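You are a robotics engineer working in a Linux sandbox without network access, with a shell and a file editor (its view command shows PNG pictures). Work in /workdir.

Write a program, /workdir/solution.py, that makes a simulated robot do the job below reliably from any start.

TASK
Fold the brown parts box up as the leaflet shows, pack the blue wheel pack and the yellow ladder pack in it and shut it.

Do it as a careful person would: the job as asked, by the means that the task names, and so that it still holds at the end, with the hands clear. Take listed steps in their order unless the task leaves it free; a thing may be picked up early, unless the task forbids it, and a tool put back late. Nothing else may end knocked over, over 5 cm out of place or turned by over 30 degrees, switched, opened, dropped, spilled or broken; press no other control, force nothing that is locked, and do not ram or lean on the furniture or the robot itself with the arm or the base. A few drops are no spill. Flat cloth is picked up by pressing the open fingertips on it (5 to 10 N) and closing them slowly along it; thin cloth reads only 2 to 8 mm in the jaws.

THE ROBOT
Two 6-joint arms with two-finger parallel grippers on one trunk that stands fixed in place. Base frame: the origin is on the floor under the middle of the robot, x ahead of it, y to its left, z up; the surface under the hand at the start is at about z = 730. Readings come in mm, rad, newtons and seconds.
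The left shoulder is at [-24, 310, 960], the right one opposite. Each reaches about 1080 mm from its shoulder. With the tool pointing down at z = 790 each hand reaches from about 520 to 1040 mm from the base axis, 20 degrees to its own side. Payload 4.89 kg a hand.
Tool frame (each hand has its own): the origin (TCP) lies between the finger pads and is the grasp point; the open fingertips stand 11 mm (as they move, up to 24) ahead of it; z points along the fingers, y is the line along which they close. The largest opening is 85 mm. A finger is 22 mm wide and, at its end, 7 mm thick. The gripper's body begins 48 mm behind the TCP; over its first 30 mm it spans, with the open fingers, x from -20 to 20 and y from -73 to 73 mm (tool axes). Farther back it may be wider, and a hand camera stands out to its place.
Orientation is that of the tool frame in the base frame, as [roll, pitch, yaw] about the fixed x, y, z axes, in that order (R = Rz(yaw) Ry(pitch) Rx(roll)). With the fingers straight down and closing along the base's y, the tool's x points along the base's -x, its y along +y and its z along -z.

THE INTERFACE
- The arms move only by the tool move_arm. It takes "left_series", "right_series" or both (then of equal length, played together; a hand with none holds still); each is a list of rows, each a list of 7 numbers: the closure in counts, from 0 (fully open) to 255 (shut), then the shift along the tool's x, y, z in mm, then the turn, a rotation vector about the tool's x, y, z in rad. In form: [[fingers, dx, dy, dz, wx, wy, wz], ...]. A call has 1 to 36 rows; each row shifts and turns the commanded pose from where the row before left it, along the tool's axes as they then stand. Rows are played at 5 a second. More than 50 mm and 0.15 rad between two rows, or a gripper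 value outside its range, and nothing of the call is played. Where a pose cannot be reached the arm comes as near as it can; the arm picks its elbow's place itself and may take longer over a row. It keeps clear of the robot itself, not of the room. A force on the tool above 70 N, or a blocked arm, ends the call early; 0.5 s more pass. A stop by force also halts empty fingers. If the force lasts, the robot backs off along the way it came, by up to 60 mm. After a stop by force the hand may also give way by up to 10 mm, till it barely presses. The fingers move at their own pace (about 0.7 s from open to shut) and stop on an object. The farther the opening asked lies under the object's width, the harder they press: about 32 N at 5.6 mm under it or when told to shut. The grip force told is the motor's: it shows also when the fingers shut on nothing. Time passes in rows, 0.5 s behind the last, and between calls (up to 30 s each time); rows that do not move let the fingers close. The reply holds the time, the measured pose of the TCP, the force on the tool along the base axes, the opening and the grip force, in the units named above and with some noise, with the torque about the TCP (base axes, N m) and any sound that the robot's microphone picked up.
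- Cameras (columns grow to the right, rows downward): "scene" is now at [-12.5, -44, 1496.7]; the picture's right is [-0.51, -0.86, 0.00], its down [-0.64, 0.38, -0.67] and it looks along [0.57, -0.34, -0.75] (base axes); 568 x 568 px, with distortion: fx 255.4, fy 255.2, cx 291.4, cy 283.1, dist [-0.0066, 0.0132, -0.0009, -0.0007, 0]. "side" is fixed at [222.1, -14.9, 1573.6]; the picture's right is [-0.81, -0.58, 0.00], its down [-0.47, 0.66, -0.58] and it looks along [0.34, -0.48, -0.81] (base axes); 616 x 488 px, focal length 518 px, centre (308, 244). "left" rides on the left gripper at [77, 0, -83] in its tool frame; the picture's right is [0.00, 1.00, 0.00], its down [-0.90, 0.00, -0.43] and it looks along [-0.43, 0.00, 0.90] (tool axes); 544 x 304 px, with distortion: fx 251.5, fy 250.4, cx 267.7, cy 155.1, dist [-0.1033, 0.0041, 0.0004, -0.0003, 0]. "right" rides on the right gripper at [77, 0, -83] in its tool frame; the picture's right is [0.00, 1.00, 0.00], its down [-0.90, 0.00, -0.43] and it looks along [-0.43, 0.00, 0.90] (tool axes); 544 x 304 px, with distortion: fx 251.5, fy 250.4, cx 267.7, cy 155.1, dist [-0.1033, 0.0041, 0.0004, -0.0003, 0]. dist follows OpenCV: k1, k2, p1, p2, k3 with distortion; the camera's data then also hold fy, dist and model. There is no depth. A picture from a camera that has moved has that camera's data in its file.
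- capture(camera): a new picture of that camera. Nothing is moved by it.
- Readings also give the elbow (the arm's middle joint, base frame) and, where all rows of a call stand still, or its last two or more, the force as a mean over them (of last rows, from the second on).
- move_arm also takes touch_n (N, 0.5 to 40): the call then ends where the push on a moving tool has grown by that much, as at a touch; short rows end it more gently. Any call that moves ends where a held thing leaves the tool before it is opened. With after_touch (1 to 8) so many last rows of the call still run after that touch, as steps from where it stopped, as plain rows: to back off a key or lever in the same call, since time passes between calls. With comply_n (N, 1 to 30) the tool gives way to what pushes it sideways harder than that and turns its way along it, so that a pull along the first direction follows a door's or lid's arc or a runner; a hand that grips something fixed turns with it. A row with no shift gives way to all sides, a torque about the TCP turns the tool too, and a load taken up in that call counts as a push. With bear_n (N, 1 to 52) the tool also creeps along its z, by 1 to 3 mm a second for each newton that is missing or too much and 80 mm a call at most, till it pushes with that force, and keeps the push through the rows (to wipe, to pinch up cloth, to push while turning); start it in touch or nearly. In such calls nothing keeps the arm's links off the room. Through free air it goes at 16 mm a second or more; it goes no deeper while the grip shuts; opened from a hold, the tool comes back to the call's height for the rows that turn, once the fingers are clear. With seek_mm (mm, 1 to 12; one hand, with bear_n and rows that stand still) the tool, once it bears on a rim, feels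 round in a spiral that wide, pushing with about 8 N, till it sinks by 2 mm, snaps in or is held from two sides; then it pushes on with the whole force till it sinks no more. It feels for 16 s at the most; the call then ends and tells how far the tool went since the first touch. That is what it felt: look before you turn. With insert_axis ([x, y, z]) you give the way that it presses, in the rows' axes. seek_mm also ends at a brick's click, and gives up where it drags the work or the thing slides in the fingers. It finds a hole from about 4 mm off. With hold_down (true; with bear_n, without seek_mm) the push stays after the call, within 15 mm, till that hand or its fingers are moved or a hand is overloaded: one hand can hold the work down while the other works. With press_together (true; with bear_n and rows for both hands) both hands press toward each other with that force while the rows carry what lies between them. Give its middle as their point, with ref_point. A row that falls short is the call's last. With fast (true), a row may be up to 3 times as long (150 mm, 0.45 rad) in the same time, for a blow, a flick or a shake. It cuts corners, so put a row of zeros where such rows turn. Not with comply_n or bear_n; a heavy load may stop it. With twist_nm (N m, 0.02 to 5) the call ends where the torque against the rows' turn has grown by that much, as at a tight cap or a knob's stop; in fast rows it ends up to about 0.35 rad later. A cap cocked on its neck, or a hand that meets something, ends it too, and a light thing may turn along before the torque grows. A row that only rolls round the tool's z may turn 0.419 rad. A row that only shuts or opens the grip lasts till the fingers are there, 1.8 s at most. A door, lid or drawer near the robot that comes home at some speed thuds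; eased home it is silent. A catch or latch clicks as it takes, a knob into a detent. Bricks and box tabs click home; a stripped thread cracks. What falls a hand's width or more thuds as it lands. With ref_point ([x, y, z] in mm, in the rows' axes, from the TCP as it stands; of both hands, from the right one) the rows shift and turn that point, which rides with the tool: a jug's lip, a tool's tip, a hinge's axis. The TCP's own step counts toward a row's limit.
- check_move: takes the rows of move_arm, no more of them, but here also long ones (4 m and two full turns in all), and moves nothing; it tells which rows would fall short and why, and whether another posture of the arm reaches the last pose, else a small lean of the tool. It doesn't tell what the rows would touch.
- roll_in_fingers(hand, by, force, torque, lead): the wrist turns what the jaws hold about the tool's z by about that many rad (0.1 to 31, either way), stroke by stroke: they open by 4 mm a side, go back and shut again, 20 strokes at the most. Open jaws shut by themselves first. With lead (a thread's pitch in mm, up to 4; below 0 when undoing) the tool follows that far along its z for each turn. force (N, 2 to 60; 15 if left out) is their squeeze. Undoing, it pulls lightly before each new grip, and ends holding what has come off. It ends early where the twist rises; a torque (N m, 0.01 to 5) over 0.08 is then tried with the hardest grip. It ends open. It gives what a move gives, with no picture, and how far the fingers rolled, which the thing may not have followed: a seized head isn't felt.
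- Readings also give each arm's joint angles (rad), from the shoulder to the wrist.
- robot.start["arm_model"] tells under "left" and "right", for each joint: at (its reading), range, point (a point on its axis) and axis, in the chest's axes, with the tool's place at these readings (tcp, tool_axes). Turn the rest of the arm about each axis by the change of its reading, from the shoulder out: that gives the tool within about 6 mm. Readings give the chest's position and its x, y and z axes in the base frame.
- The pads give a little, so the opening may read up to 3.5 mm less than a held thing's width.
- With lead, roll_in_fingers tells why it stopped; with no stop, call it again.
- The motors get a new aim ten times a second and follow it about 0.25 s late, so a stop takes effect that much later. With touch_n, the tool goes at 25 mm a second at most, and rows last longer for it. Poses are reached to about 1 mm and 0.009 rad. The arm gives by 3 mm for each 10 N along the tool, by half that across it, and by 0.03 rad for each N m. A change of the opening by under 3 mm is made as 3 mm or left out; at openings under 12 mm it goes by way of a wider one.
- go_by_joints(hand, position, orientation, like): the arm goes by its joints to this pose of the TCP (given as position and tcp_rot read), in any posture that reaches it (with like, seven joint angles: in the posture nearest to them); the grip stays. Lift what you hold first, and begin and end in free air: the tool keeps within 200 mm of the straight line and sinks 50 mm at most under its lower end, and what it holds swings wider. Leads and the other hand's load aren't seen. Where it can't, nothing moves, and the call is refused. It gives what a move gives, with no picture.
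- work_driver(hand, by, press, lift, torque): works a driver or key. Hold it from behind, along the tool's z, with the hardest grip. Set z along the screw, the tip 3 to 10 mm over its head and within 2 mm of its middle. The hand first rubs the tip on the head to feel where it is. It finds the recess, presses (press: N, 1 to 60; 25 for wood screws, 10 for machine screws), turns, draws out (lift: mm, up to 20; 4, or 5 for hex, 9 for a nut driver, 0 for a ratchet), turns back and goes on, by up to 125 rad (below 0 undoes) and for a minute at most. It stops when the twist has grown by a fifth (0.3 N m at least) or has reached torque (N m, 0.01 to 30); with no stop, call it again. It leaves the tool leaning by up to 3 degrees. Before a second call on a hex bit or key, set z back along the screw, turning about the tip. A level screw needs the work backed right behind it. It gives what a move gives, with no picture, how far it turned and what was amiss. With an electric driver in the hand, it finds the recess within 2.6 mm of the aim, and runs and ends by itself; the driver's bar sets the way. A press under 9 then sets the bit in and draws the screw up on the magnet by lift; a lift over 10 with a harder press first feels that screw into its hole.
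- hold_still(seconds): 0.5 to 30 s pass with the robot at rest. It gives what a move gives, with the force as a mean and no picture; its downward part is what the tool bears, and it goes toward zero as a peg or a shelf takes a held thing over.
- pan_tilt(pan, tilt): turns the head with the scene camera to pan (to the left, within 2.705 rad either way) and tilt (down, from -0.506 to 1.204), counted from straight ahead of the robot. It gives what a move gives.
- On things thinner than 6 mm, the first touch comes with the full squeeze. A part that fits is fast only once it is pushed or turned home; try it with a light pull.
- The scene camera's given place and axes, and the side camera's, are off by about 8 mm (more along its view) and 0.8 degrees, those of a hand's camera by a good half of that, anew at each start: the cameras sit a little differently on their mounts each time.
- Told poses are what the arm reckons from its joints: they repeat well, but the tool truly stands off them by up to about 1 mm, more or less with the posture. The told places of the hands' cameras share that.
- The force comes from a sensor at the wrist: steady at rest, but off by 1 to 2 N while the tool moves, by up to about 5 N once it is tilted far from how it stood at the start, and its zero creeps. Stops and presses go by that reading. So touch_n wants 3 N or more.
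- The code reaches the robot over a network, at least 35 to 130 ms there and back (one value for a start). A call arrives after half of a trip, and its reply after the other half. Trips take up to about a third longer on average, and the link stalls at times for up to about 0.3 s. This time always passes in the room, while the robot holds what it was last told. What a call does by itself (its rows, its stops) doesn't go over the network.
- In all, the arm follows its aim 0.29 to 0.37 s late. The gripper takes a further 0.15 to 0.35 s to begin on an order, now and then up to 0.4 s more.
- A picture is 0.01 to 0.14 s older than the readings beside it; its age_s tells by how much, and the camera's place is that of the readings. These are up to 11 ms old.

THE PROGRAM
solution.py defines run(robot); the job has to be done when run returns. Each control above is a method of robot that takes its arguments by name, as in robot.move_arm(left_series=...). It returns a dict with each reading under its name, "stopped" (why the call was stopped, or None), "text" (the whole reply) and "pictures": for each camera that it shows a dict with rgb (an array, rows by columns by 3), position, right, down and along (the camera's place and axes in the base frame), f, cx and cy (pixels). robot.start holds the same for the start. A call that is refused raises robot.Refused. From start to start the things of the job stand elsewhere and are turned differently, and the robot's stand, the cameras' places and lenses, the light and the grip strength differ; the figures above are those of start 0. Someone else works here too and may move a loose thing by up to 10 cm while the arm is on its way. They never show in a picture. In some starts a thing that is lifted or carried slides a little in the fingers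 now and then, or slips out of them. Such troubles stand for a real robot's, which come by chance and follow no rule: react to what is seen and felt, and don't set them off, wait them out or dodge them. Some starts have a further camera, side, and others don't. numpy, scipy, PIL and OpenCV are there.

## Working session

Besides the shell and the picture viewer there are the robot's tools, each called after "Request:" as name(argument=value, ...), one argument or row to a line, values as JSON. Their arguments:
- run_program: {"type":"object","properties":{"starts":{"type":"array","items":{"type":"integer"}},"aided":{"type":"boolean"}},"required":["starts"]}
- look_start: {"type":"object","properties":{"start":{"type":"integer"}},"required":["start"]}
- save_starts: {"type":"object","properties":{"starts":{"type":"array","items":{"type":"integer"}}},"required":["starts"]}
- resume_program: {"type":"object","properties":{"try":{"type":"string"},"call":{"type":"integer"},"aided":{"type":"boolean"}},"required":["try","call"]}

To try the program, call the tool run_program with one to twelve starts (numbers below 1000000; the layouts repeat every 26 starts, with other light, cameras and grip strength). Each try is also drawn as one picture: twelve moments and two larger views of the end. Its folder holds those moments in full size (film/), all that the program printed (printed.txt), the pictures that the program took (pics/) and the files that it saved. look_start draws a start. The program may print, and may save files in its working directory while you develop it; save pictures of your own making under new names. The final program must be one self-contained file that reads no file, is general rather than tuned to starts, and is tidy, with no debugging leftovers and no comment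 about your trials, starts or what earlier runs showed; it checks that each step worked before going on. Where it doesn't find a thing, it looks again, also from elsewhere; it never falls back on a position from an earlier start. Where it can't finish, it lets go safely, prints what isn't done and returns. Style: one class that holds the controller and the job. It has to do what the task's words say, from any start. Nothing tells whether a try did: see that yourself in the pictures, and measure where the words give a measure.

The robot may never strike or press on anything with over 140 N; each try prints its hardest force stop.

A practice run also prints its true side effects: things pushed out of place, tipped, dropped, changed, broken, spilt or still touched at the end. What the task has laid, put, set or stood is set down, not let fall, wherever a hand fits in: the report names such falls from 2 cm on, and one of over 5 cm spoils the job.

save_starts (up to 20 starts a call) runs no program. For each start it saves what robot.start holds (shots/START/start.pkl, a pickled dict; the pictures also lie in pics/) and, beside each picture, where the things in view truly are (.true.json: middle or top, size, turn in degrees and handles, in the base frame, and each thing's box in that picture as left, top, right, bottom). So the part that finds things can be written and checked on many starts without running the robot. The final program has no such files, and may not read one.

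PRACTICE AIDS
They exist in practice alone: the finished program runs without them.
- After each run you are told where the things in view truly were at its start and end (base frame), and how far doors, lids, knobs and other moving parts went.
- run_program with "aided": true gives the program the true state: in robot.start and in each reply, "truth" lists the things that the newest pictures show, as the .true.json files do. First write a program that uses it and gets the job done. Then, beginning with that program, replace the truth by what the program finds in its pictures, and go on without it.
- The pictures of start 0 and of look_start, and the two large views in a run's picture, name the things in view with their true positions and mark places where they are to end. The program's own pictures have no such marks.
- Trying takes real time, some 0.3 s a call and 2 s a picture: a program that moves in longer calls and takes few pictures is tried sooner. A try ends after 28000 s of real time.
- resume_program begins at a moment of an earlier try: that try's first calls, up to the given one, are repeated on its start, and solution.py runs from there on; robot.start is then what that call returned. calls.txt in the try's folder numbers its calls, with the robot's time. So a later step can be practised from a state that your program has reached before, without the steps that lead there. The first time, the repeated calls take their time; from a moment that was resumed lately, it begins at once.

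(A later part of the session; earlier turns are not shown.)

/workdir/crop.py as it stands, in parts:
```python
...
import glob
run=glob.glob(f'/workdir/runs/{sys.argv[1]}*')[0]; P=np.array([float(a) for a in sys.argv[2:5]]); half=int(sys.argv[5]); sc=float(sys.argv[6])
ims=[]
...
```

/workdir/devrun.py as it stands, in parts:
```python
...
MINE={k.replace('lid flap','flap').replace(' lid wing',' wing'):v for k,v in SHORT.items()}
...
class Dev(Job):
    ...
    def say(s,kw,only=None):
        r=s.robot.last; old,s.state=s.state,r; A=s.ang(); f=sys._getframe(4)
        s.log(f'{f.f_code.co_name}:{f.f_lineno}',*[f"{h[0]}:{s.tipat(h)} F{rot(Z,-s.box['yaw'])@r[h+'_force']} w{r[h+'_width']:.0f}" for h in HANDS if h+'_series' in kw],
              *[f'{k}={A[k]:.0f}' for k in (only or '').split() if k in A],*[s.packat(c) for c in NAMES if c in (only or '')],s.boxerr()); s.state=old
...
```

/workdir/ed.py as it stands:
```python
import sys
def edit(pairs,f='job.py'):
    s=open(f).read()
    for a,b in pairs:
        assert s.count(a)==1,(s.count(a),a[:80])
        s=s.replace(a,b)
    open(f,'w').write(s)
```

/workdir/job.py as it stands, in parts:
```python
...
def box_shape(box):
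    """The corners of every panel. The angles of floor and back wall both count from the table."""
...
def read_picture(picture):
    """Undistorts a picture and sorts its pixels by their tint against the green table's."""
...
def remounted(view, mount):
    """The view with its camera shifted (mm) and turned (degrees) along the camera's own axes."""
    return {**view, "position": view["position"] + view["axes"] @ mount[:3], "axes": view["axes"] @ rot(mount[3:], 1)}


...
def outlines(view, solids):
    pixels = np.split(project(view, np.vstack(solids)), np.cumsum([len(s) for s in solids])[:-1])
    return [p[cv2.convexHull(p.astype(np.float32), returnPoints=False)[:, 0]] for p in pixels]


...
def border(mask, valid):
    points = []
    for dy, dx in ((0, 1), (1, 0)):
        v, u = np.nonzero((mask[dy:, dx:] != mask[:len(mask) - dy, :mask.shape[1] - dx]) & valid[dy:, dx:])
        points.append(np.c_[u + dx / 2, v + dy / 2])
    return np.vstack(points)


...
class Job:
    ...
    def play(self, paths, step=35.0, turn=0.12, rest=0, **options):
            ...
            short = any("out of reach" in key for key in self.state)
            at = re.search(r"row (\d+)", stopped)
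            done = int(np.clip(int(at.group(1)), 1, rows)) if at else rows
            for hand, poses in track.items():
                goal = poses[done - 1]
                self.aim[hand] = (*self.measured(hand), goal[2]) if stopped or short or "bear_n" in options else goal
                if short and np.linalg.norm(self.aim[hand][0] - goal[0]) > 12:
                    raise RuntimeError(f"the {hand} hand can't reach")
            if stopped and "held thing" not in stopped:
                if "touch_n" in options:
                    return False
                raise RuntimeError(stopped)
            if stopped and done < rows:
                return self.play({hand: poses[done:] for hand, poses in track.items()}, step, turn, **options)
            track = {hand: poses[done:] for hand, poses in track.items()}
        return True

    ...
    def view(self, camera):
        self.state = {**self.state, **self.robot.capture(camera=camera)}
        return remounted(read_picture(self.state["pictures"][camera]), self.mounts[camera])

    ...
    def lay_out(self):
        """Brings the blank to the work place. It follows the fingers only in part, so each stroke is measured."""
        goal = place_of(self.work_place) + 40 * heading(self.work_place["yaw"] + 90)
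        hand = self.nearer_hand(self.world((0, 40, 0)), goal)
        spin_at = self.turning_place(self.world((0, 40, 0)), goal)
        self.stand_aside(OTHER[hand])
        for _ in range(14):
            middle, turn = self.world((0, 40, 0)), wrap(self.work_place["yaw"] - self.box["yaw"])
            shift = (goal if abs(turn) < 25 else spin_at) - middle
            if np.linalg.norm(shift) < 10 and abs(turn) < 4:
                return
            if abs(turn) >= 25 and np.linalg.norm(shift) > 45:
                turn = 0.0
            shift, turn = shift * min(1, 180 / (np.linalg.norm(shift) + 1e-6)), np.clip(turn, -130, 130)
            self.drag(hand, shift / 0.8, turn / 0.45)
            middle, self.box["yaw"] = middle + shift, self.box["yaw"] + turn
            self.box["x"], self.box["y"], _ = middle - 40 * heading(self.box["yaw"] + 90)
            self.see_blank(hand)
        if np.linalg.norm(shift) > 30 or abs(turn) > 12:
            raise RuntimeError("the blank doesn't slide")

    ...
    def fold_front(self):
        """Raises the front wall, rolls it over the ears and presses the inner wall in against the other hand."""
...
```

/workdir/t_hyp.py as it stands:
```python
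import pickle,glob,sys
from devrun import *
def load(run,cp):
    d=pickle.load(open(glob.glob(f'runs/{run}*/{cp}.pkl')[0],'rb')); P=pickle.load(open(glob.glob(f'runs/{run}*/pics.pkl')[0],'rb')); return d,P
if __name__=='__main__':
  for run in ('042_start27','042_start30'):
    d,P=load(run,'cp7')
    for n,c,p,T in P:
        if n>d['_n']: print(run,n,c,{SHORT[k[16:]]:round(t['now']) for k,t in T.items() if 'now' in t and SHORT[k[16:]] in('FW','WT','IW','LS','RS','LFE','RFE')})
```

Request:
run_program(
  starts=[34,43,44,50,45,29],
  aided=true,
)

```text
start 34: the program ran to its end; ended at 949 s after 395 calls; force stops 0; side effects: none; picture: runs/051_start34/film.png
truly, at the start (base frame, mm): brown parts box middle [722.0, 68.0, 731.0], turned -164.0 degrees; blue wheel pack middle [965.0, -39.0, 747.0], turned 80.0 degrees; brown parts box inside top [723.0, 66.0, 733.0], turned -164.0 degrees; yellow ladder pack middle [1054.0, -54.0, 747.0], turned 80.0 degrees; brown parts box inner wall middle [686.0, 195.0, 731.0], turned to 0.0 degrees (shut 90.0, open 0.0); brown parts box wall top middle [693.0, 172.0, 731.0], turned to -0.0 degrees (shut 90.0, open 0.0); brown parts box front wall middle [700.0, 148.0, 731.0], turned to -0.0 degrees (shut 90.0, open 0.0); brown parts box right front ear middle [600.0, 122.0, 731.0], turned to -0.0 degrees (shut 90.0, open 0.0); brown parts box left front ear middle [798.0, 178.0, 731.0], turned to -0.0 degrees (shut 90.0, open 0.0); brown parts box right lid wing middle [678.0, -115.0, 731.0], turned to 0.0 degrees (shut 90.0, open 0.0); brown parts box right back ear middle [646.0, -40.0, 731.0], turned to 0.0 degrees (shut 90.0, open 0.0); brown parts box right side middle [623.0, 40.0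, 731.0], turned to 0.0 degrees (shut 90.0, open 0.0); brown parts box lid flap middle [786.0, -158.0, 731.0], turned to 0.0 degrees (shut 90.0, open 0.0); brown parts box left side middle [822.0, 96.0, 731.0], turned to 0.0 degrees (shut 90.0, open 0.0); brown parts box lid middle [766.0, -88.0, 731.0], turned to -0.0 degrees (shut 90.0, open 0.0); brown parts box back wall middle [745.0, -13.0, 731.0], turned to -0.0 degrees (shut 90.0, open 0.0)
truly, at the end (base frame, mm): brown parts box middle [603.0, 150.0, 731.0], turned -77.0 degrees; blue wheel pack middle [585.0, 142.0, 741.0], turned 103.0 degrees; brown parts box inside top [605.0, 150.0, 733.0], turned -77.0 degrees; yellow ladder pack middle [628.0, 158.0, 741.0], turned 99.0 degrees; brown parts box left lid wing middle [591.0, 226.0, 756.0], turned to 89.5 degrees (shut 90.0, open 0.0); brown parts box right lid wing middle [626.0, 76.0, 756.0], turned to 88.6 degrees (shut 90.0, open 0.0); brown parts box left side middle [586.0, 230.0, 753.0], turned to 89.6 degrees (shut 90.0, open 0.0); brown parts box right side middle [621.0, 71.0, 753.0], turned to 90.3 degrees (shut 90.0, open 0.0); brown parts box left back ear middle [648.0, 219.0, 753.0], turned to 89.4 degrees (shut 90.0, open 0.0); brown parts box right back ear middle [673.0, 107.0, 753.0], turned to 89.4 degrees (shut 90.0, open 0.0); brown parts box lid middle [610.0, 152.0, 772.0], turned to 95.3 degrees (shut 90.0, open 0.0); brown parts box left front ear middle [535.0, 190.0, 753.0], turned to 89.5 degrees (shut 90.0, open 0.0); brown parts box right front ear middle [558.0, 84.0, 753.0], turned to 89.6 degrees (shut 90.0, open 0.0); brown parts box wall top middle [546.0, 137.0, 775.0], turned to 81.5 degrees (shut 90.0, open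 0.0); brown parts box back wall middle [665.0, 164.0, 753.0], turned to 87.2 degrees (shut 90.0, open 0.0); brown parts box inner wall middle [550.0, 138.0, 754.0], turned to 97.5 degrees (shut 90.0, open 0.0)
truly, parts that move: brown parts box inner wall turns from 90 (shut) to 0 (open) degrees: 0 at the start, -0.1 to 108.9 on the way, 97.5 at the end; brown parts box wall top turns from 90 (shut) to 0 (open) degrees: -0 at the start, -0.1 to 97 on the way, 81.5 at the end; brown parts box front wall turns from 90 (shut) to 0 (open) degrees: -0 at the start, -0 to 91.5 on the way, 89.4 at the end; brown parts box right front ear turns from 90 (shut) to 0 (open) degrees: -0 at the start, -77.8 to 144.6 on the way, 89.6 at the end; brown parts box left front ear turns from 90 (shut) to 0 (open) degrees: -0 at the start, -78.7 to 145.6 on the way, 89.5 at the end; brown parts box right lid wing turns from 90 (shut) to 0 (open) degrees: 0 at the start, 0 to 170.8 on the way, 88.6 at the end; brown parts box right back ear turns from 90 (shut) to 0 (open) degrees: 0 at the start, -77.7 to 158.1 on the way, 89.4 at the end; brown parts box right side turns from 90 (shut) to 0 (open) degrees: 0 at the start, 0 to 160.6 on the way, 90.3 at the end

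start 43: the program ran to its end; ended at 502 s after 213 calls; force stops 0; side effects: none; picture: runs/051_start43/film.png
truly, at the start (base frame, mm): brown parts box middle [726.0, 82.0, 731.0], turned -28.0 degrees; blue wheel pack middle [1030.0, -55.0, 747.0], turned -11.0 degrees; brown parts box inside top [727.0, 84.0, 733.0], turned -28.0 degrees; yellow ladder pack middle [1013.0, -144.0, 747.0], turned -11.0 degrees; brown parts box left lid wing middle [721.0, 271.0, 731.0], turned to 0.0 degrees (shut 90.0, open 0.0); brown parts box left back ear middle [674.0, 204.0, 731.0], turned to 0.0 degrees (shut 90.0, open 0.0); brown parts box lid middle [802.0, 225.0, 731.0], turned to -0.0 degrees (shut 90.0, open 0.0); brown parts box back wall middle [765.0, 156.0, 731.0], turned to -0.0 degrees (shut 90.0, open 0.0); brown parts box lid flap middle [836.0, 290.0, 731.0], turned to 0.0 degrees (shut 90.0, open 0.0); brown parts box left side middle [635.0, 131.0, 731.0], turned to 0.0 degrees (shut 90.0, open 0.0); brown parts box right lid wing middle [885.0, 184.0, 731.0], turned to 0.0 degrees (shut 90.0, open 0.0); brown parts box right back ear middle [856.0, 107.0, 731.0], turned to 0.0 degrees (shut 90.0, open 0.0); brown parts box inner wall middle [664.0, -35.0, 731.0], turned to 0.0 degrees (shut 90.0, open 0.0); brown parts box left front ear middle [595.0, 55.0, 731.0], turned to -0.0 degrees (shut 90.0, open 0.0); brown parts box wall top middle [676.0, -13.0, 731.0], turned to -0.0 degrees (shut 90.0, open 0.0); brown parts box right side middle [818.0, 34.0, 731.0], turned to 0.0 degrees (shut 90.0, open 0.0)
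truly, at the end (base frame, mm): brown parts box middle [589.0, 134.0, 731.0], turned -85.0 degrees; blue wheel pack middle [1030.0, -55.0, 747.0], turned -11.0 degrees; brown parts box inside top [590.0, 134.0, 733.0], turned -85.0 degrees; yellow ladder pack middle [1013.0, -144.0, 747.0], turned -11.0 degrees; brown parts box right back ear middle [674.0, 43.0, 752.0], turned to -36.9 degrees (shut 90.0, open 0.0); brown parts box left back ear middle [658.0, 238.0, 752.0], turned to -38.4 degrees (shut 90.0, open 0.0); brown parts box right side middle [595.0, 52.0, 753.0], turned to 86.4 degrees (shut 90.0, open 0.0); brown parts box left side middle [582.0, 217.0, 753.0], turned to 86.7 degrees (shut 90.0, open 0.0); brown parts box left front ear middle [524.0, 185.0, 755.0], turned to 84.6 degrees (shut 90.0, open 0.0); brown parts box right front ear middle [532.0, 74.0, 755.0], turned to 84.4 degrees (shut 90.0, open 0.0); brown parts box inner wall middle [520.0, 129.0, 780.0], turned to 73.1 degrees (shut 90.0, open 0.0); brown parts box right lid wing middle [759.0, 55.0, 732.0], turned to 0.5 degrees (shut 90.0, open 0.0); brown parts box left lid wing middle [745.0, 240.0, 732.0], turned to 0.5 degrees (shut 90.0, open 0.0); brown parts box wall top middle [501.0, 127.0, 769.0], turned to 33.3 degrees (shut 90.0, open 0.0); brown parts box back wall middle [672.0, 141.0, 731.0], turned to 0.0 degrees (shut 90.0, open 0.0); brown parts box front wall middle [514.0, 128.0, 749.0], turned to 52.0 degrees (shut 90.0, open 0.0)
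truly, parts that move: brown parts box left lid wing turns from 90 (shut) to 0 (open) degrees: 0 at the start, 0 to 0.7 on the way, 0.5 at the end; brown parts box left back ear turns from 90 (shut) to 0 (open) degrees: 0 at the start, -78.7 to 1.1 on the way, -38.4 at the end; brown parts box lid turns from 90 (shut) to 0 (open) degrees: -0 at the start, -0.1 to 0.1 on the way, -0 at the end; brown parts box back wall turns from 90 (shut) to 0 (open) degrees: -0 at the start, -0.9 to 1.7 on the way, 0 at the end; brown parts box lid flap turns from 90 (shut) to 0 (open) degrees: 0 at the start, 0 to 0 on the way, -0 at the end; brown parts box left side turns from 90 (shut) to 0 (open) degrees: 0 at the start, 0 to 160.9 on the way, 86.7 at the end; brown parts box right lid wing turns from 90 (shut) to 0 (open) degrees: 0 at the start, 0 to 0.7 on the way, 0.5 at the end; brown parts box right back ear turns from 90 (shut) to 0 (open) degrees: 0 at the start, -77.4 to 0.8 on the way, -36.9 at the end

start 44: the program ran to its end; ended at 327 s after 135 calls; force stops 0; side effects: none; picture: runs/051_start44/film.png
truly, at the start (base frame, mm): brown parts box middle [638.0, 221.0, 731.0], turned 27.0 degrees; blue wheel pack middle [839.0, -114.0, 747.0], turned 144.0 degrees; brown parts box inside top [637.0, 223.0, 733.0], turned 27.0 degrees; yellow ladder pack middle [892.0, -41.0, 747.0], turned 144.0 degrees; brown parts box back wall middle [601.0, 296.0, 731.0], turned to -0.0 degrees (shut 90.0, open 0.0); brown parts box lid middle [565.0, 365.0, 731.0], turned to -0.0 degrees (shut 90.0, open 0.0); brown parts box left back ear middle [509.0, 249.0, 731.0], turned to 0.0 degrees (shut 90.0, open 0.0); brown parts box left lid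 wing middle [481.0, 326.0, 731.0], turned to 0.0 degrees (shut 90.0, open 0.0); brown parts box right back ear middle [693.0, 342.0, 731.0], turned to 0.0 degrees (shut 90.0, open 0.0); brown parts box right lid wing middle [647.0, 410.0, 731.0], turned to 0.0 degrees (shut 90.0, open 0.0); brown parts box lid flap middle [532.0, 431.0, 731.0], turned to 0.0 degrees (shut 90.0, open 0.0); brown parts box left side middle [546.0, 175.0, 731.0], turned to 0.0 degrees (shut 90.0, open 0.0); brown parts box right side middle [730.0, 268.0, 731.0], turned to 0.0 degrees (shut 90.0, open 0.0); brown parts box front wall middle [676.0, 147.0, 731.0], turned to -0.0 degrees (shut 90.0, open 0.0); brown parts box left front ear middle [585.0, 99.0, 731.0], turned to -0.0 degrees (shut 90.0, open 0.0); brown parts box wall top middle [687.0, 125.0, 731.0], turned to -0.0 degrees (shut 90.0, open 0.0)
truly, at the end (base frame, mm): brown parts box middle [595.0, 175.0, 731.0], turned -78.0 degrees; blue wheel pack middle [839.0, -114.0, 747.0], turned 144.0 degrees; brown parts box inside top [597.0, 175.0, 733.0], turned -78.0 degrees; yellow ladder pack middle [892.0, -41.0, 747.0], turned 144.0 degrees; brown parts box right back ear middle [691.0, 94.0, 751.0], turned to -38.2 degrees (shut 90.0, open 0.0); brown parts box right side middle [612.0, 93.0, 753.0], turned to 84.6 degrees (shut 90.0, open 0.0); brown parts box left back ear middle [651.0, 287.0, 752.0], turned to -37.5 degrees (shut 90.0, open 0.0); brown parts box left side middle [578.0, 256.0, 753.0], turned to 85.9 degrees (shut 90.0, open 0.0); brown parts box right front ear middle [547.0, 107.0, 755.0], turned to 82.7 degrees (shut 90.0, open 0.0); brown parts box left front ear middle [497.0, 256.0, 752.0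], turned to -37.5 degrees (shut 90.0, open 0.0); brown parts box right lid wing middle [775.0, 118.0, 732.0], turned to 0.9 degrees (shut 90.0, open 0.0); brown parts box left lid wing middle [737.0, 299.0, 732.0], turned to 0.9 degrees (shut 90.0, open 0.0); brown parts box back wall middle [677.0, 192.0, 732.0], turned to 0.0 degrees (shut 90.0, open 0.0); brown parts box lid middle [753.0, 208.0, 732.0], turned to -0.0 degrees (shut 90.0, open 0.0); brown parts box front wall middle [514.0, 158.0, 732.0], turned to 0.1 degrees (shut 90.0, open 0.0); brown parts box wall top middle [489.0, 153.0, 732.0], turned to -0.0 degrees (shut 90.0, open 0.0)
truly, parts that move: brown parts box back wall turns from 90 (shut) to 0 (open) degrees: -0 at the start, -0 to 0.3 on the way, 0 at the end; brown parts box lid turns from 90 (shut) to 0 (open) degrees: -0 at the start, -0.1 to -0 on the way, -0 at the end; brown parts box left back ear turns from 90 (shut) to 0 (open) degrees: 0 at the start, -77.7 to 1 on the way, -37.5 at the end; brown parts box left lid wing turns from 90 (shut) to 0 (open) degrees: 0 at the start, 0 to 1.1 on the way, 0.9 at the end; brown parts box right back ear turns from 90 (shut) to 0 (open) degrees: 0 at the start, -77.9 to 1.1 on the way, -38.2 at the end; brown parts box right lid wing turns from 90 (shut) to 0 (open) degrees: 0 at the start, 0 to 1.1 on the way, 0.9 at the end; brown parts box lid flap turns from 90 (shut) to 0 (open) degrees: 0 at the start, 0 to 0 on the way, 0 at the end; brown parts box left side turns from 90 (shut) to 0 (open) degrees: 0 at the start, 0 to 160.6 on the way, 85.9 at the end

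start 50: the program ran to its end; ended at 890 s after 363 calls; force stops 0; side effects: none; picture: runs/051_start50/film.png
truly, at the start (base frame, mm): brown parts box middle [666.0, 169.0, 731.0], turned 21.0 degrees; blue wheel pack middle [879.0, -40.0, 747.0], turned 157.0 degrees; brown parts box inside top [665.0, 171.0, 733.0], turned 21.0 degrees; yellow ladder pack middle [914.0, 43.0, 747.0], turned 157.0 degrees; brown parts box right lid wing middle [693.0, 356.0, 731.0], turned to 0.0 degrees (shut 90.0, open 0.0); brown parts box lid flap middle [581.0, 388.0, 731.0], turned to 0.0 degrees (shut 90.0, open 0.0); brown parts box lid middle [608.0, 320.0, 731.0], turned to -0.0 degrees (shut 90.0, open 0.0); brown parts box right back ear middle [732.0, 283.0, 731.0], turned to 0.0 degrees (shut 90.0, open 0.0); brown parts box back wall middle [636.0, 247.0, 731.0], turned to -0.0 degrees (shut 90.0, open 0.0); brown parts box left lid wing middle [520.0, 289.0, 731.0], turned to 0.0 degrees (shut 90.0, open 0.0); brown parts box right side middle [762.0, 206.0, 731.0], turned to 0.0 degrees (shut 90.0, open 0.0); brown parts box left front ear middle [600.0, 53.0, 731.0], turned to -0.0 degrees (shut 90.0, open 0.0); brown parts box left back ear middle [540.0, 209.0, 731.0], turned to 0.0 degrees (shut 90.0, open 0.0); brown parts box inner wall middle [713.0, 45.0, 731.0], turned to 0.0 degrees (shut 90.0, open 0.0); brown parts box wall top middle [704.0, 68.0, 731.0], turned to -0.0 degrees (shut 90.0, open 0.0); brown parts box left side middle [569.0, 132.0, 731.0], turned to 0.0 degrees (shut 90.0, open 0.0)
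truly, at the end (base frame, mm): brown parts box middle [546.0, 171.0, 731.0], turned -72.0 degrees; blue wheel pack middle [532.0, 163.0, 741.0], turned -72.0 degrees; brown parts box inside top [548.0, 172.0, 733.0], turned -72.0 degrees; yellow ladder pack middle [571.0, 176.0, 741.0], turned -72.0 degrees; brown parts box right lid wing middle [575.0, 99.0, 756.0], turned to 89.3 degrees (shut 90.0, open 0.0); brown parts box left lid wing middle [528.0, 246.0, 756.0], turned to 90.6 degrees (shut 90.0, open 0.0); brown parts box right side middle [571.0, 94.0, 753.0], turned to 90.1 degrees (shut 90.0, open 0.0); brown parts box left side middle [522.0, 249.0, 753.0], turned to 89.6 degrees (shut 90.0, open 0.0); brown parts box right back ear middle [619.0, 135.0, 753.0], turned to 89.4 degrees (shut 90.0, open 0.0); brown parts box left back ear middle [585.0, 244.0, 753.0], turned to 89.3 degrees (shut 90.0, open 0.0); brown parts box lid middle [553.0, 173.0, 772.0], turned to 95.3 degrees (shut 90.0, open 0.0); brown parts box left front ear middle [474.0, 206.0, 753.0], turned to 89.5 degrees (shut 90.0, open 0.0); brown parts box right front ear middle [507.0, 102.0, 753.0], turned to 89.5 degrees (shut 90.0, open 0.0); brown parts box wall top middle [491.0, 154.0, 775.0], turned to 81.2 degrees (shut 90.0, open 0.0); brown parts box back wall middle [606.0, 190.0, 753.0], turned to 87.2 degrees (shut 90.0, open 0.0); brown parts box inner wall middle [494.0, 155.0, 754.0], turned to 97.7 degrees (shut 90.0, open 0.0)
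truly, parts that move: brown parts box right lid wing turns from 90 (shut) to 0 (open) degrees: 0 at the start, 0 to 170.1 on the way, 89.3 at the end; brown parts box lid flap turns from 90 (shut) to 0 (open) degrees: 0 at the start, 0 to 110 on the way, 84.2 at the end; brown parts box lid turns from 90 (shut) to 0 (open) degrees: -0 at the start, -0.2 to 95.3 on the way, 95.3 at the end; brown parts box right back ear turns from 90 (shut) to 0 (open) degrees: 0 at the start, -78.2 to 159.2 on the way, 89.4 at the end; brown parts box back wall turns from 90 (shut) to 0 (open) degrees: -0 at the start, -1.1 to 90.7 on the way, 87.2 at the end; brown parts box left lid wing turns from 90 (shut) to 0 (open) degrees: 0 at the start, 0 to 172 on the way, 90.6 at the end; brown parts box right side turns from 90 (shut) to 0 (open) degrees: 0 at the start, 0 to 160.8 on the way, 90.1 at the end; brown parts box left front ear turns from 90 (shut) to 0 (open) degrees: -0 at the start, -78.8 to 149 on the way, 89.5 at the end

start 45: the program ran to its end; ended at 874 s after 361 calls; force stops 0; side effects: none; picture: runs/051_start45/film.png
truly, at the start (base frame, mm): brown parts box middle [570.0, -287.0, 731.0], turned -60.0 degrees; blue wheel pack middle [403.0, -707.0, 747.0], turned 86.0 degrees; brown parts box inside top [572.0, -286.0, 733.0], turned -60.0 degrees; yellow ladder pack middle [493.0, -713.0, 747.0], turned 86.0 degrees; brown parts box inner wall middle [455.0, -353.0, 731.0], turned to 0.0 degrees (shut 90.0, open 0.0); brown parts box wall top middle [477.0, -341.0, 731.0], turned to -0.0 degrees (shut 90.0, open 0.0); brown parts box right front ear middle [548.0, -419.0, 731.0], turned to -0.0 degrees (shut 90.0, open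 0.0); brown parts box left side middle [518.0, -197.0, 731.0], turned to 0.0 degrees (shut 90.0, open 0.0); brown parts box front wall middle [498.0, -328.0, 731.0], turned to -0.0 degrees (shut 90.0, open 0.0); brown parts box left back ear middle [590.0, -156.0, 731.0], turned to 0.0 degrees (shut 90.0, open 0.0); brown parts box left front ear middle [445.0, -240.0, 731.0], turned to -0.0 degrees (shut 90.0, open 0.0); brown parts box left lid wing middle [666.0, -124.0, 731.0], turned to 0.0 degrees (shut 90.0, open 0.0); brown parts box right side middle [622.0, -376.0, 731.0], turned to 0.0 degrees (shut 90.0, open 0.0); brown parts box back wall middle [642.0, -245.0, 731.0], turned to -0.0 degrees (shut 90.0, open 0.0); spares project board middle [448.0, -710.0, 734.0], turned 86.0 degrees; brown parts box lid middle [710.0, -206.0, 731.0], turned to -0.0 degrees (shut 90.0, open 0.0)
truly, at the end (base frame, mm): brown parts box middle [500.0, -91.0, 731.0], turned -93.0 degrees; blue wheel pack middle [479.0, -93.0, 741.0], turned -93.0 degrees; brown parts box inside top [502.0, -92.0, 733.0], turned -93.0 degrees; yellow ladder pack middle [526.0, -93.0, 741.0], turned -93.0 degrees; brown parts box right lid wing middle [501.0, -169.0, 757.0], turned to 90.4 degrees (shut 90.0, open 0.0); brown parts box left lid wing middle [509.0, -15.0, 758.0], turned to 89.9 degrees (shut 90.0, open 0.0); brown parts box right side middle [496.0, -173.0, 753.0], turned to 89.8 degrees (shut 90.0, open 0.0); brown parts box left side middle [504.0, -10.0, 753.0], turned to 89.8 degrees (shut 90.0, open 0.0); brown parts box right back ear middle [556.0, -152.0, 753.0], turned to 89.3 degrees (shut 90.0, open 0.0); brown parts box left back ear middle [561.0, -37.0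, 753.0], turned to 89.3 degrees (shut 90.0, open 0.0); brown parts box lid middle [507.0, -92.0, 773.0], turned to 94.0 degrees (shut 90.0, open 0.0); brown parts box right front ear middle [439.0, -143.0, 753.0], turned to 89.5 degrees (shut 90.0, open 0.0); brown parts box left front ear middle [445.0, -34.0, 753.0], turned to 89.5 degrees (shut 90.0, open 0.0); brown parts box wall top middle [442.0, -88.0, 775.0], turned to 81.3 degrees (shut 90.0, open 0.0); brown parts box back wall middle [563.0, -95.0, 753.0], turned to 87.1 degrees (shut 90.0, open 0.0); brown parts box lid flap middle [450.0, -89.0, 755.0], turned to 85.5 degrees (shut 90.0, open 0.0)
truly, parts that move: brown parts box inner wall turns from 90 (shut) to 0 (open) degrees: 0 at the start, -0.1 to 109.6 on the way, 97.6 at the end; brown parts box wall top turns from 90 (shut) to 0 (open) degrees: -0 at the start, -0.1 to 97.2 on the way, 81.3 at the end; brown parts box right front ear turns from 90 (shut) to 0 (open) degrees: -0 at the start, -78.9 to 144 on the way, 89.5 at the end; brown parts box left side turns from 90 (shut) to 0 (open) degrees: 0 at the start, 0 to 160.7 on the way, 89.8 at the end; brown parts box front wall turns from 90 (shut) to 0 (open) degrees: -0 at the start, -0 to 90.8 on the way, 89.4 at the end; brown parts box left back ear turns from 90 (shut) to 0 (open) degrees: 0 at the start, -78 to 160.3 on the way, 89.3 at the end; brown parts box left front ear turns from 90 (shut) to 0 (open) degrees: -0 at the start, -78.1 to 146.2 on the way, 89.5 at the end; brown parts box left lid wing turns from 90 (shut) to 0 (open) degrees: 0 at the start, 0 to 171.4 on the way, 89.9 at the end

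start 29: the program ran to its end; ended at 876 s after 364 calls; force stops 0; side effects: none; picture: runs/051_start29/film.png
truly, at the start (base frame, mm): brown parts box middle [693.0, 149.0, 731.0], turned 61.0 degrees; blue wheel pack middle [836.0, -240.0, 747.0], turned 98.0 degrees; brown parts box inside top [691.0, 150.0, 733.0], turned 61.0 degrees; yellow ladder pack middle [926.0, -227.0, 747.0], turned 98.0 degrees; brown parts box right back ear middle [671.0, 279.0, 731.0], turned to 0.0 degrees (shut 90.0, open 0.0); brown parts box right side middle [743.0, 239.0, 731.0], turned to 0.0 degrees (shut 90.0, open 0.0); brown parts box right lid wing middle [595.0, 310.0, 731.0], turned to 0.0 degrees (shut 90.0, open 0.0); brown parts box back wall middle [620.0, 189.0, 731.0], turned to -0.0 degrees (shut 90.0, open 0.0); brown parts box right front ear middle [817.0, 197.0, 731.0], turned to -0.0 degrees (shut 90.0, open 0.0); brown parts box lid middle [552.0, 228.0, 731.0], turned to -0.0 degrees (shut 90.0, open 0.0); brown parts box front wall middle [765.0, 108.0, 731.0], turned to -0.0 degrees (shut 90.0, open 0.0); brown parts box wall top middle [787.0, 96.0, 731.0], turned to -0.0 degrees (shut 90.0, open 0.0); brown parts box lid flap middle [488.0, 264.0, 731.0], turned to 0.0 degrees (shut 90.0, open 0.0); brown parts box inner wall middle [808.0, 84.0, 731.0], turned to 0.0 degrees (shut 90.0, open 0.0); brown parts box left back ear middle [570.0, 99.0, 731.0], turned to 0.0 degrees (shut 90.0, open 0.0); brown parts box left side middle [642.0, 59.0, 731.0], turned to 0.0 degrees (shut 90.0, open 0.0)
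truly, at the end (base frame, mm): brown parts box middle [586.0, 100.0, 731.0], turned -85.0 degrees; blue wheel pack middle [563.0, 97.0, 741.0], turned 95.0 degrees; brown parts box inside top [588.0, 100.0, 733.0], turned -85.0 degrees; yellow ladder pack middle [608.0, 102.0, 741.0], turned 97.0 degrees; brown parts box left lid wing middle [585.0, 177.0, 756.0], turned to 90.0 degrees (shut 90.0, open 0.0); brown parts box right lid wing middle [597.0, 24.0, 756.0], turned to 89.9 degrees (shut 90.0, open 0.0); brown parts box left side middle [579.0, 181.0, 753.0], turned to 89.7 degrees (shut 90.0, open 0.0); brown parts box right side middle [593.0, 19.0, 753.0], turned to 90.1 degrees (shut 90.0, open 0.0); brown parts box left back ear middle [640.0, 162.0, 753.0], turned to 89.3 degrees (shut 90.0, open 0.0); brown parts box right back ear middle [649.0, 48.0, 753.0], turned to 89.4 degrees (shut 90.0, open 0.0); brown parts box lid middle [593.0, 101.0, 772.0], turned to 95.3 degrees (shut 90.0, open 0.0); brown parts box left front ear middle [523.0, 150.0, 753.0], turned to 89.5 degrees (shut 90.0, open 0.0); brown parts box right front ear middle [532.0, 41.0, 753.0], turned to 89.5 degrees (shut 90.0, open 0.0); brown parts box wall top middle [528.0, 95.0, 775.0], turned to 81.0 degrees (shut 90.0, open 0.0); brown parts box back wall middle [648.0, 105.0, 753.0], turned to 87.2 degrees (shut 90.0, open 0.0); brown parts box inner wall middle [531.0, 96.0, 754.0], turned to 97.9 degrees (shut 90.0, open 0.0)
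truly, parts that move: brown parts box right back ear turns from 90 (shut) to 0 (open) degrees: 0 at the start, -77.7 to 164.8 on the way, 89.4 at the end; brown parts box right side turns from 90 (shut) to 0 (open) degrees: 0 at the start, 0 to 160.6 on the way, 90.1 at the end; brown parts box right lid wing turns from 90 (shut) to 0 (open) degrees: 0 at the start, 0 to 172 on the way, 89.9 at the end; brown parts box back wall turns from 90 (shut) to 0 (open) degrees: -0 at the start, -1 to 91 on the way, 87.2 at the end; brown parts box right front ear turns from 90 (shut) to 0 (open) degrees: -0 at the start, -77.7 to 145.4 on the way, 89.5 at the end; brown parts box lid turns from 90 (shut) to 0 (open) degrees: -0 at the start, -0.3 to 95.3 on the way, 95.3 at the end; brown parts box front wall turns from 90 (shut) to 0 (open) degrees: -0 at the start, -0 to 90.8 on the way, 89.4 at the end; brown parts box wall top turns from 90 (shut) to 0 (open) degrees: -0 at the start, -0 to 96.8 on the way, 81 at the end
```

```bash
cd /workdir; cat > summ.py <<'E'
import sys,glob,re
# summ.py RUN : digest of log.txt (only what is unusual)
for d in sorted(glob.glob(f'/workdir/runs/{sys.argv[1]}*')):
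    try: L=open(d+'/log.txt').read().splitlines()
    except FileNotFoundError: print(d,'no log'); continue
    print('##',d.split('/')[-1]); out=[]; worst=[0,0,0]; blanks=0; seen=set()
    for l in L:
        m=re.search(r'err\(([-\d.]+),([-\d.]+),([-\d.]+),([-\d.]+)\)',l)
        if ' look ' in l or ' calib ' in l or ' measure True' in l:
            e=[abs(float(m.group(i))) for i in (1,2,4)]; worst=[max(a,b) for a,b in zip(worst,e)]
            c=re.search(r'clash ([\d.]+)',l)
            if max(e)>3.5 or (c and float(c.group(1))>.03): print('  ',l[:150])
            if ' calib ' in l: out.append('cal'+m.group(0)[3:])
            out+=[a for a in l.split() if re.match(r'(FW|BW|LID)=',a) and '=-' not in a]
        elif ' blank ' in l: blanks+=1
        elif '==' in l: out.append(f'{l.split()[3]}:{l.split()[0]}')
        elif ' pack ' in l and ' ok ' in l:
            p=re.search(r'pitch (-?\d+) err\[\s*([-\d.]+)\s+([-\d.]+)\s+([-\d.]+)\s*\]',l); out.append(l.split()[3][0]+(f'({p.group(1)},{float(p.group(4)):.0f})' if p and (abs(int(p.group(1)))>6 or abs(float(p.group(4)))>8) else ''))
            if p and max(abs(float(p.group(2))),abs(float(p.group(3))))>5.5: print('  ',l[:150])
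        elif 'click' in l or 'work place' in l: out.append('click' if 'click' in l else l.split(' ',4)[4])
        elif 'drag' in l and 'held thing' in l: pass
        elif re.match(r'[A-Z]+=',l): out.append('END '+' '.join(a for a in l.split() if re.match('(FW|BW|LID|FL)=',a)))
        else:
            k=re.sub(r'[\d.]+','',l)[:60]
            if k not in seen or 'MOVED' in l: print('  ',l[:190])
            seen.add(k)
    print('  blanks',blanks,'worst',worst,*out)
E
python3 summ.py 051
```

```text
## 051_start29
  blanks 5 worst [1.7, 2.9, 1.2] 580 100 -83 0:6 cal(0.8,-2.4,0.4,-0.1) 2:58 3:76 4:94 5:108 6:122 FW=22/22 7:133 FW=89/90 8:160 click 9:164 10:179 11:193 12:206 13:241 BW=34/36 LID=3/-0 14:253 b b b b b y y y y(5,8) y(5,8) 15:340 BW=86/87 LID=94/95 16:364 END BW=87 LID=95 FW=89 FL=84
## 051_start34
   309 t759 pack yellow ok seen 371 clash 0.05 pitch -2 err[ 7.2  1.4 -7.9] 2.7 tilt0 at[301. 391.  17.]
     ! 314 t769 touch:439 pull_nearer:999  ['right hand out of reach, approached as far as the arm can: row 8 (row 8: joint 3 at its end (1 is at the shoulder); shor']
   320 t781 pack yellow ok seen 420 clash 0.04 pitch -1 err[ 5.7  1.6 -7. ] 1.0 tilt0 at[287. 357.  17.]
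   344 t826 pack yellow NO seen 283 clash 0.29 pitch 2 err[-0.2  1.8 -1.1] 1.1 tilt0 at[ 1. 35. 64.]
  blanks 5 worst [2.1, 3.3, 0.8] 590 150 -80 0:6 cal(-0.2,-0.3,0.2,0.3) 2:56 3:74 4:92 5:106 6:120 FW=12/11 FW=22/22 7:142 FW=90/90 8:169 click 9:173 10:188 11:202 12:215 13:250 BW=35/37 LID=2/-0 14:262 b b b b b y y y y y(6,10) y 15:371 BW=86/87 LID=97/95 16:395 END FW=89 FL=84 LID=95 BW=87
## 051_start43
   STOPPED it doesn't stay as it is folded
  blanks 5 worst [0.7, 1.2, 0.8] 610 130 -86 0:6 cal(-0.1,0.7,0.6,0.7) 2:57 3:75 4:93 5:107 6:121 FW=23/23 7:132 FW=51/52 FW=52/52 FW=52/52 END LID=-0 BW=0 FL=-0 FW=52
## 051_start44
   STOPPED it doesn't stay as it is folded
  blanks 5 worst [1.7, 0.3, 0.1] 590 180 -78 0:6 cal(-1.1,-0.3,1.3,-0.1) 2:57 3:75 4:93 END BW=0 LID=-0 FL=0 FW=0
## 051_start45
  blanks 5 worst [1.5, 2.0, 0.7] 500 -90 -91 0:6 cal(-0.1,0.4,0.5,-0.6) 2:55 3:73 4:91 5:105 6:119 FW=15/15 7:130 FW=90/90 8:157 click 9:161 10:176 11:190 12:203 13:238 BW=35/35 14:250 b b b b b y y y y(5,8) y(5,9) 15:337 BW=86/87 LID=94/94 16:361 END FW=89 BW=87 LID=94 FL=86
## 051_start50
  blanks 5 worst [1.9, 1.0, 0.8] 540 180 -73 0:6 cal(-0.3,0.0,0.4,-0.1) 2:57 3:75 4:93 5:107 6:121 FW=21/21 7:132 FW=90/90 8:159 click 9:163 10:178 11:192 12:205 13:240 BW=36/36 14:252 b b b b b y y y y y 15:339 BW=86/87 LID=94/95 16:363 END FL=84 LID=95 BW=87 FW=89
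```

```bash
cd /workdir; tail -7 runs/051_start44/log.txt | cut -c1-160; grep look runs/051_start43/log.txt | cut -c1-130;  grep -h "FE=.*/" runs/051_start34/log.txt runs/051_start45/log.txt| cut -c1-130; cat > t_show.py <<'E'
from t_hyp import *
def show(run,cp,calls,over={},truthbox=False):
    d,P=load(run,cp); ims=[]
    for n,c,p,T in P:
        if n in calls:
            v=remounted(read_picture(p),d['mounts'][c]); im=cv2.undistort(np.asarray(p['rgb']),v['lens'],np.array(p['dist'],float))[...,::-1].copy()
            box={**d['box'],**{k:T['brown parts box '+k.replace('flap','lid flap').replace(' wing',' lid wing')]['now'] for k in MINE if 'brown parts box '+k.replace('flap','lid flap').replace(' wing',' lid wing') in T},**over}
            im=cv2.resize(im,None,fx=2,fy=2,interpolation=cv2.INTER_CUBIC); im2=im.copy()
            for h in outlines(v,box_shape(box)): cv2.polylines(im2,[np.round(h*2+.5).astype(np.int32)],True,(255,255,255),1)
            m=np.dstack([v['table']*0,v['table']*160,v['card']*220]).astype(np.uint8); m=cv2.resize(m,None,fx=2,fy=2,interpolation=cv2.INTER_NEAREST)
            for h in outlines(v,box_shape(box)): cv2.polylines(m,[np.round(h*2+.5).astype(np.int32)],True,(255,255,255),1)
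            ims.append(np.hstack([im[40:440,250:850],m[40:440,250:850]]))
    cv2.imwrite('m.png',np.vstack(ims))
if __name__=='__main__': show(sys.argv[1],sys.argv[2],list(map(int,sys.argv[3:])))
E
python3 t_show.py 051_start44 cp4 106 107
```

```text
93 t214 look err(-1.6,0.1,1.3,0.0) seen 1724 clash 0.002 RS=89/87 RFE=-41/-38 RBE=-39/-38
93 t214 == 4 fold the right side up
107 t252 look err(-0.9,0.0,1.3,0.0) seen 1739 clash 0.002 RFE=-11/78 RS=86/84
121 t290 look err(-0.9,-0.1,1.3,0.0) seen 1698 clash 0.003 RFE=-13/81 RS=90/86
135 t327 look err(-1.7,-0.0,1.3,0.1) seen 1726 clash 0.003 RFE=-11/83 RS=87/85
STOPPED it doesn't stay as it is folded
BW=0 LID=-0 LBE=-38 LW=1 RBE=-38 RW=1 FL=0 LS=86 RS=85 FW=0 LFE=-38 WT=-0 RFE=83 IW=-0
75 t158 look err(-0.4,0.1,0.6,0.7) seen 1733 clash 0.004 LS=90/87 LFE=-42/-39 LBE=-38/-39
93 t204 look err(0.1,0.1,-0.4,0.7) seen 1851 clash 0.004 RS=90/87 RFE=-41/-38 RBE=-39/-38
107 t241 look err(0.1,-0.0,0.6,0.8) seen 1817 clash 0.004 RFE=77/76 RS=85/81
121 t278 look err(-0.2,-0.1,0.6,0.8) seen 1768 clash 0.003 LFE=77/74 LS=85/84
132 t304 look err(0.5,0.4,0.6,0.3) seen 1660 clash 0.006 FW=23/23
159 t371 look err(0.2,1.2,0.6,0.3) seen 1647 clash 0.007 FW=51/52 WT=46/33 IW=58/70
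186 t437 look err(0.7,0.7,-0.4,0.6) seen 1717 clash 0.007 FW=52/52 WT=40/33 IW=66/72
213 t502 look err(0.2,0.6,0.6,-0.1) seen 1676 clash 0.006 FW=52/52 WT=40/33 IW=67/73
74 t170 look err(-0.3,-1.0,-0.8,0.3) seen 1681 clash 0.002 LS=90/87 LFE=-42/-39 LBE=-39/-39
92 t218 look err(0.4,-1.0,0.2,0.3) seen 1807 clash 0.003 RS=92/87 RFE=-42/-38 RBE=-41/-38
106 t258 look err(0.5,-1.0,0.2,0.4) seen 1703 clash 0.004 RFE=76/75 RS=88/82
120 t296 look err(0.0,-0.5,0.2,0.4) seen 1684 clash 0.003 LFE=69/69 LS=88/84
73 t162 look err(0.1,0.2,0.5,-0.6) seen 1923 clash 0.002 LS=89/87 LFE=-41/-38 LBE=-39/-38
91 t209 look err(-0.4,0.7,0.5,-0.7) seen 2044 clash 0.005 RS=89/87 RFE=-42/-39 RBE=-39/-39
105 t248 look err(0.3,0.1,0.5,-0.7) seen 1936 clash 0.003 RFE=71/70 RS=87/84
119 t286 look err(0.0,-0.4,0.5,-0.7) seen 1832 clash 0.003 LFE=74/70 LS=86/82
```

View /workdir/m.png

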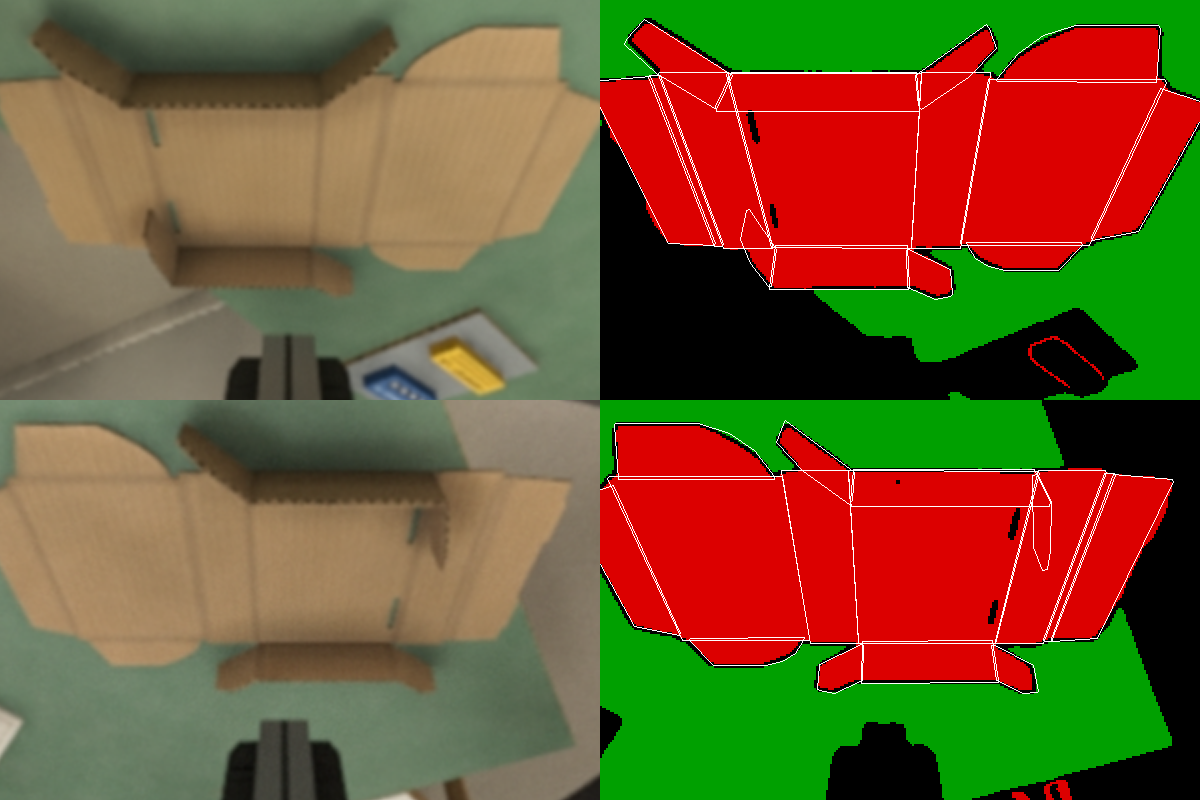

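```bash
cd /workdir; python3 - <<'E'
from ed import edit
edit([('''        return view["card"].astype(np.float32) - view["table"], border(view["reddish"], valid)''',
'''        return np.select([view["card"], view["table"], view["lit"]], [1.0, -1.0, -0.4]), border(view["reddish"], valid)'''),
('"clash": (votes < 0).sum()','"clash": (votes == -1).sum()')])
E
cat > solution.py <<'E'
import sys; sys.path.insert(0,'/workdir')
from devrun import *
def run(robot):
    j=Dev(robot); j.load('051_start43','cp7'); s=j
    j.robot.verbose=lambda kw:j.say(kw,'FW WT IW LFE RFE')
    s.until=lambda d,a,e:a()
    play=s.play
    def stepwise(paths,**k):
        f=sys._getframe(1)
        if f.f_code.co_name=='fold' and isinstance(paths.get('right'),list):
            for p in paths['right']: play({'right':p},**k)
        else: return play(paths,**k)
    s.play=stepwise
    s.fold_front()
E
```

```text
(no output)
```

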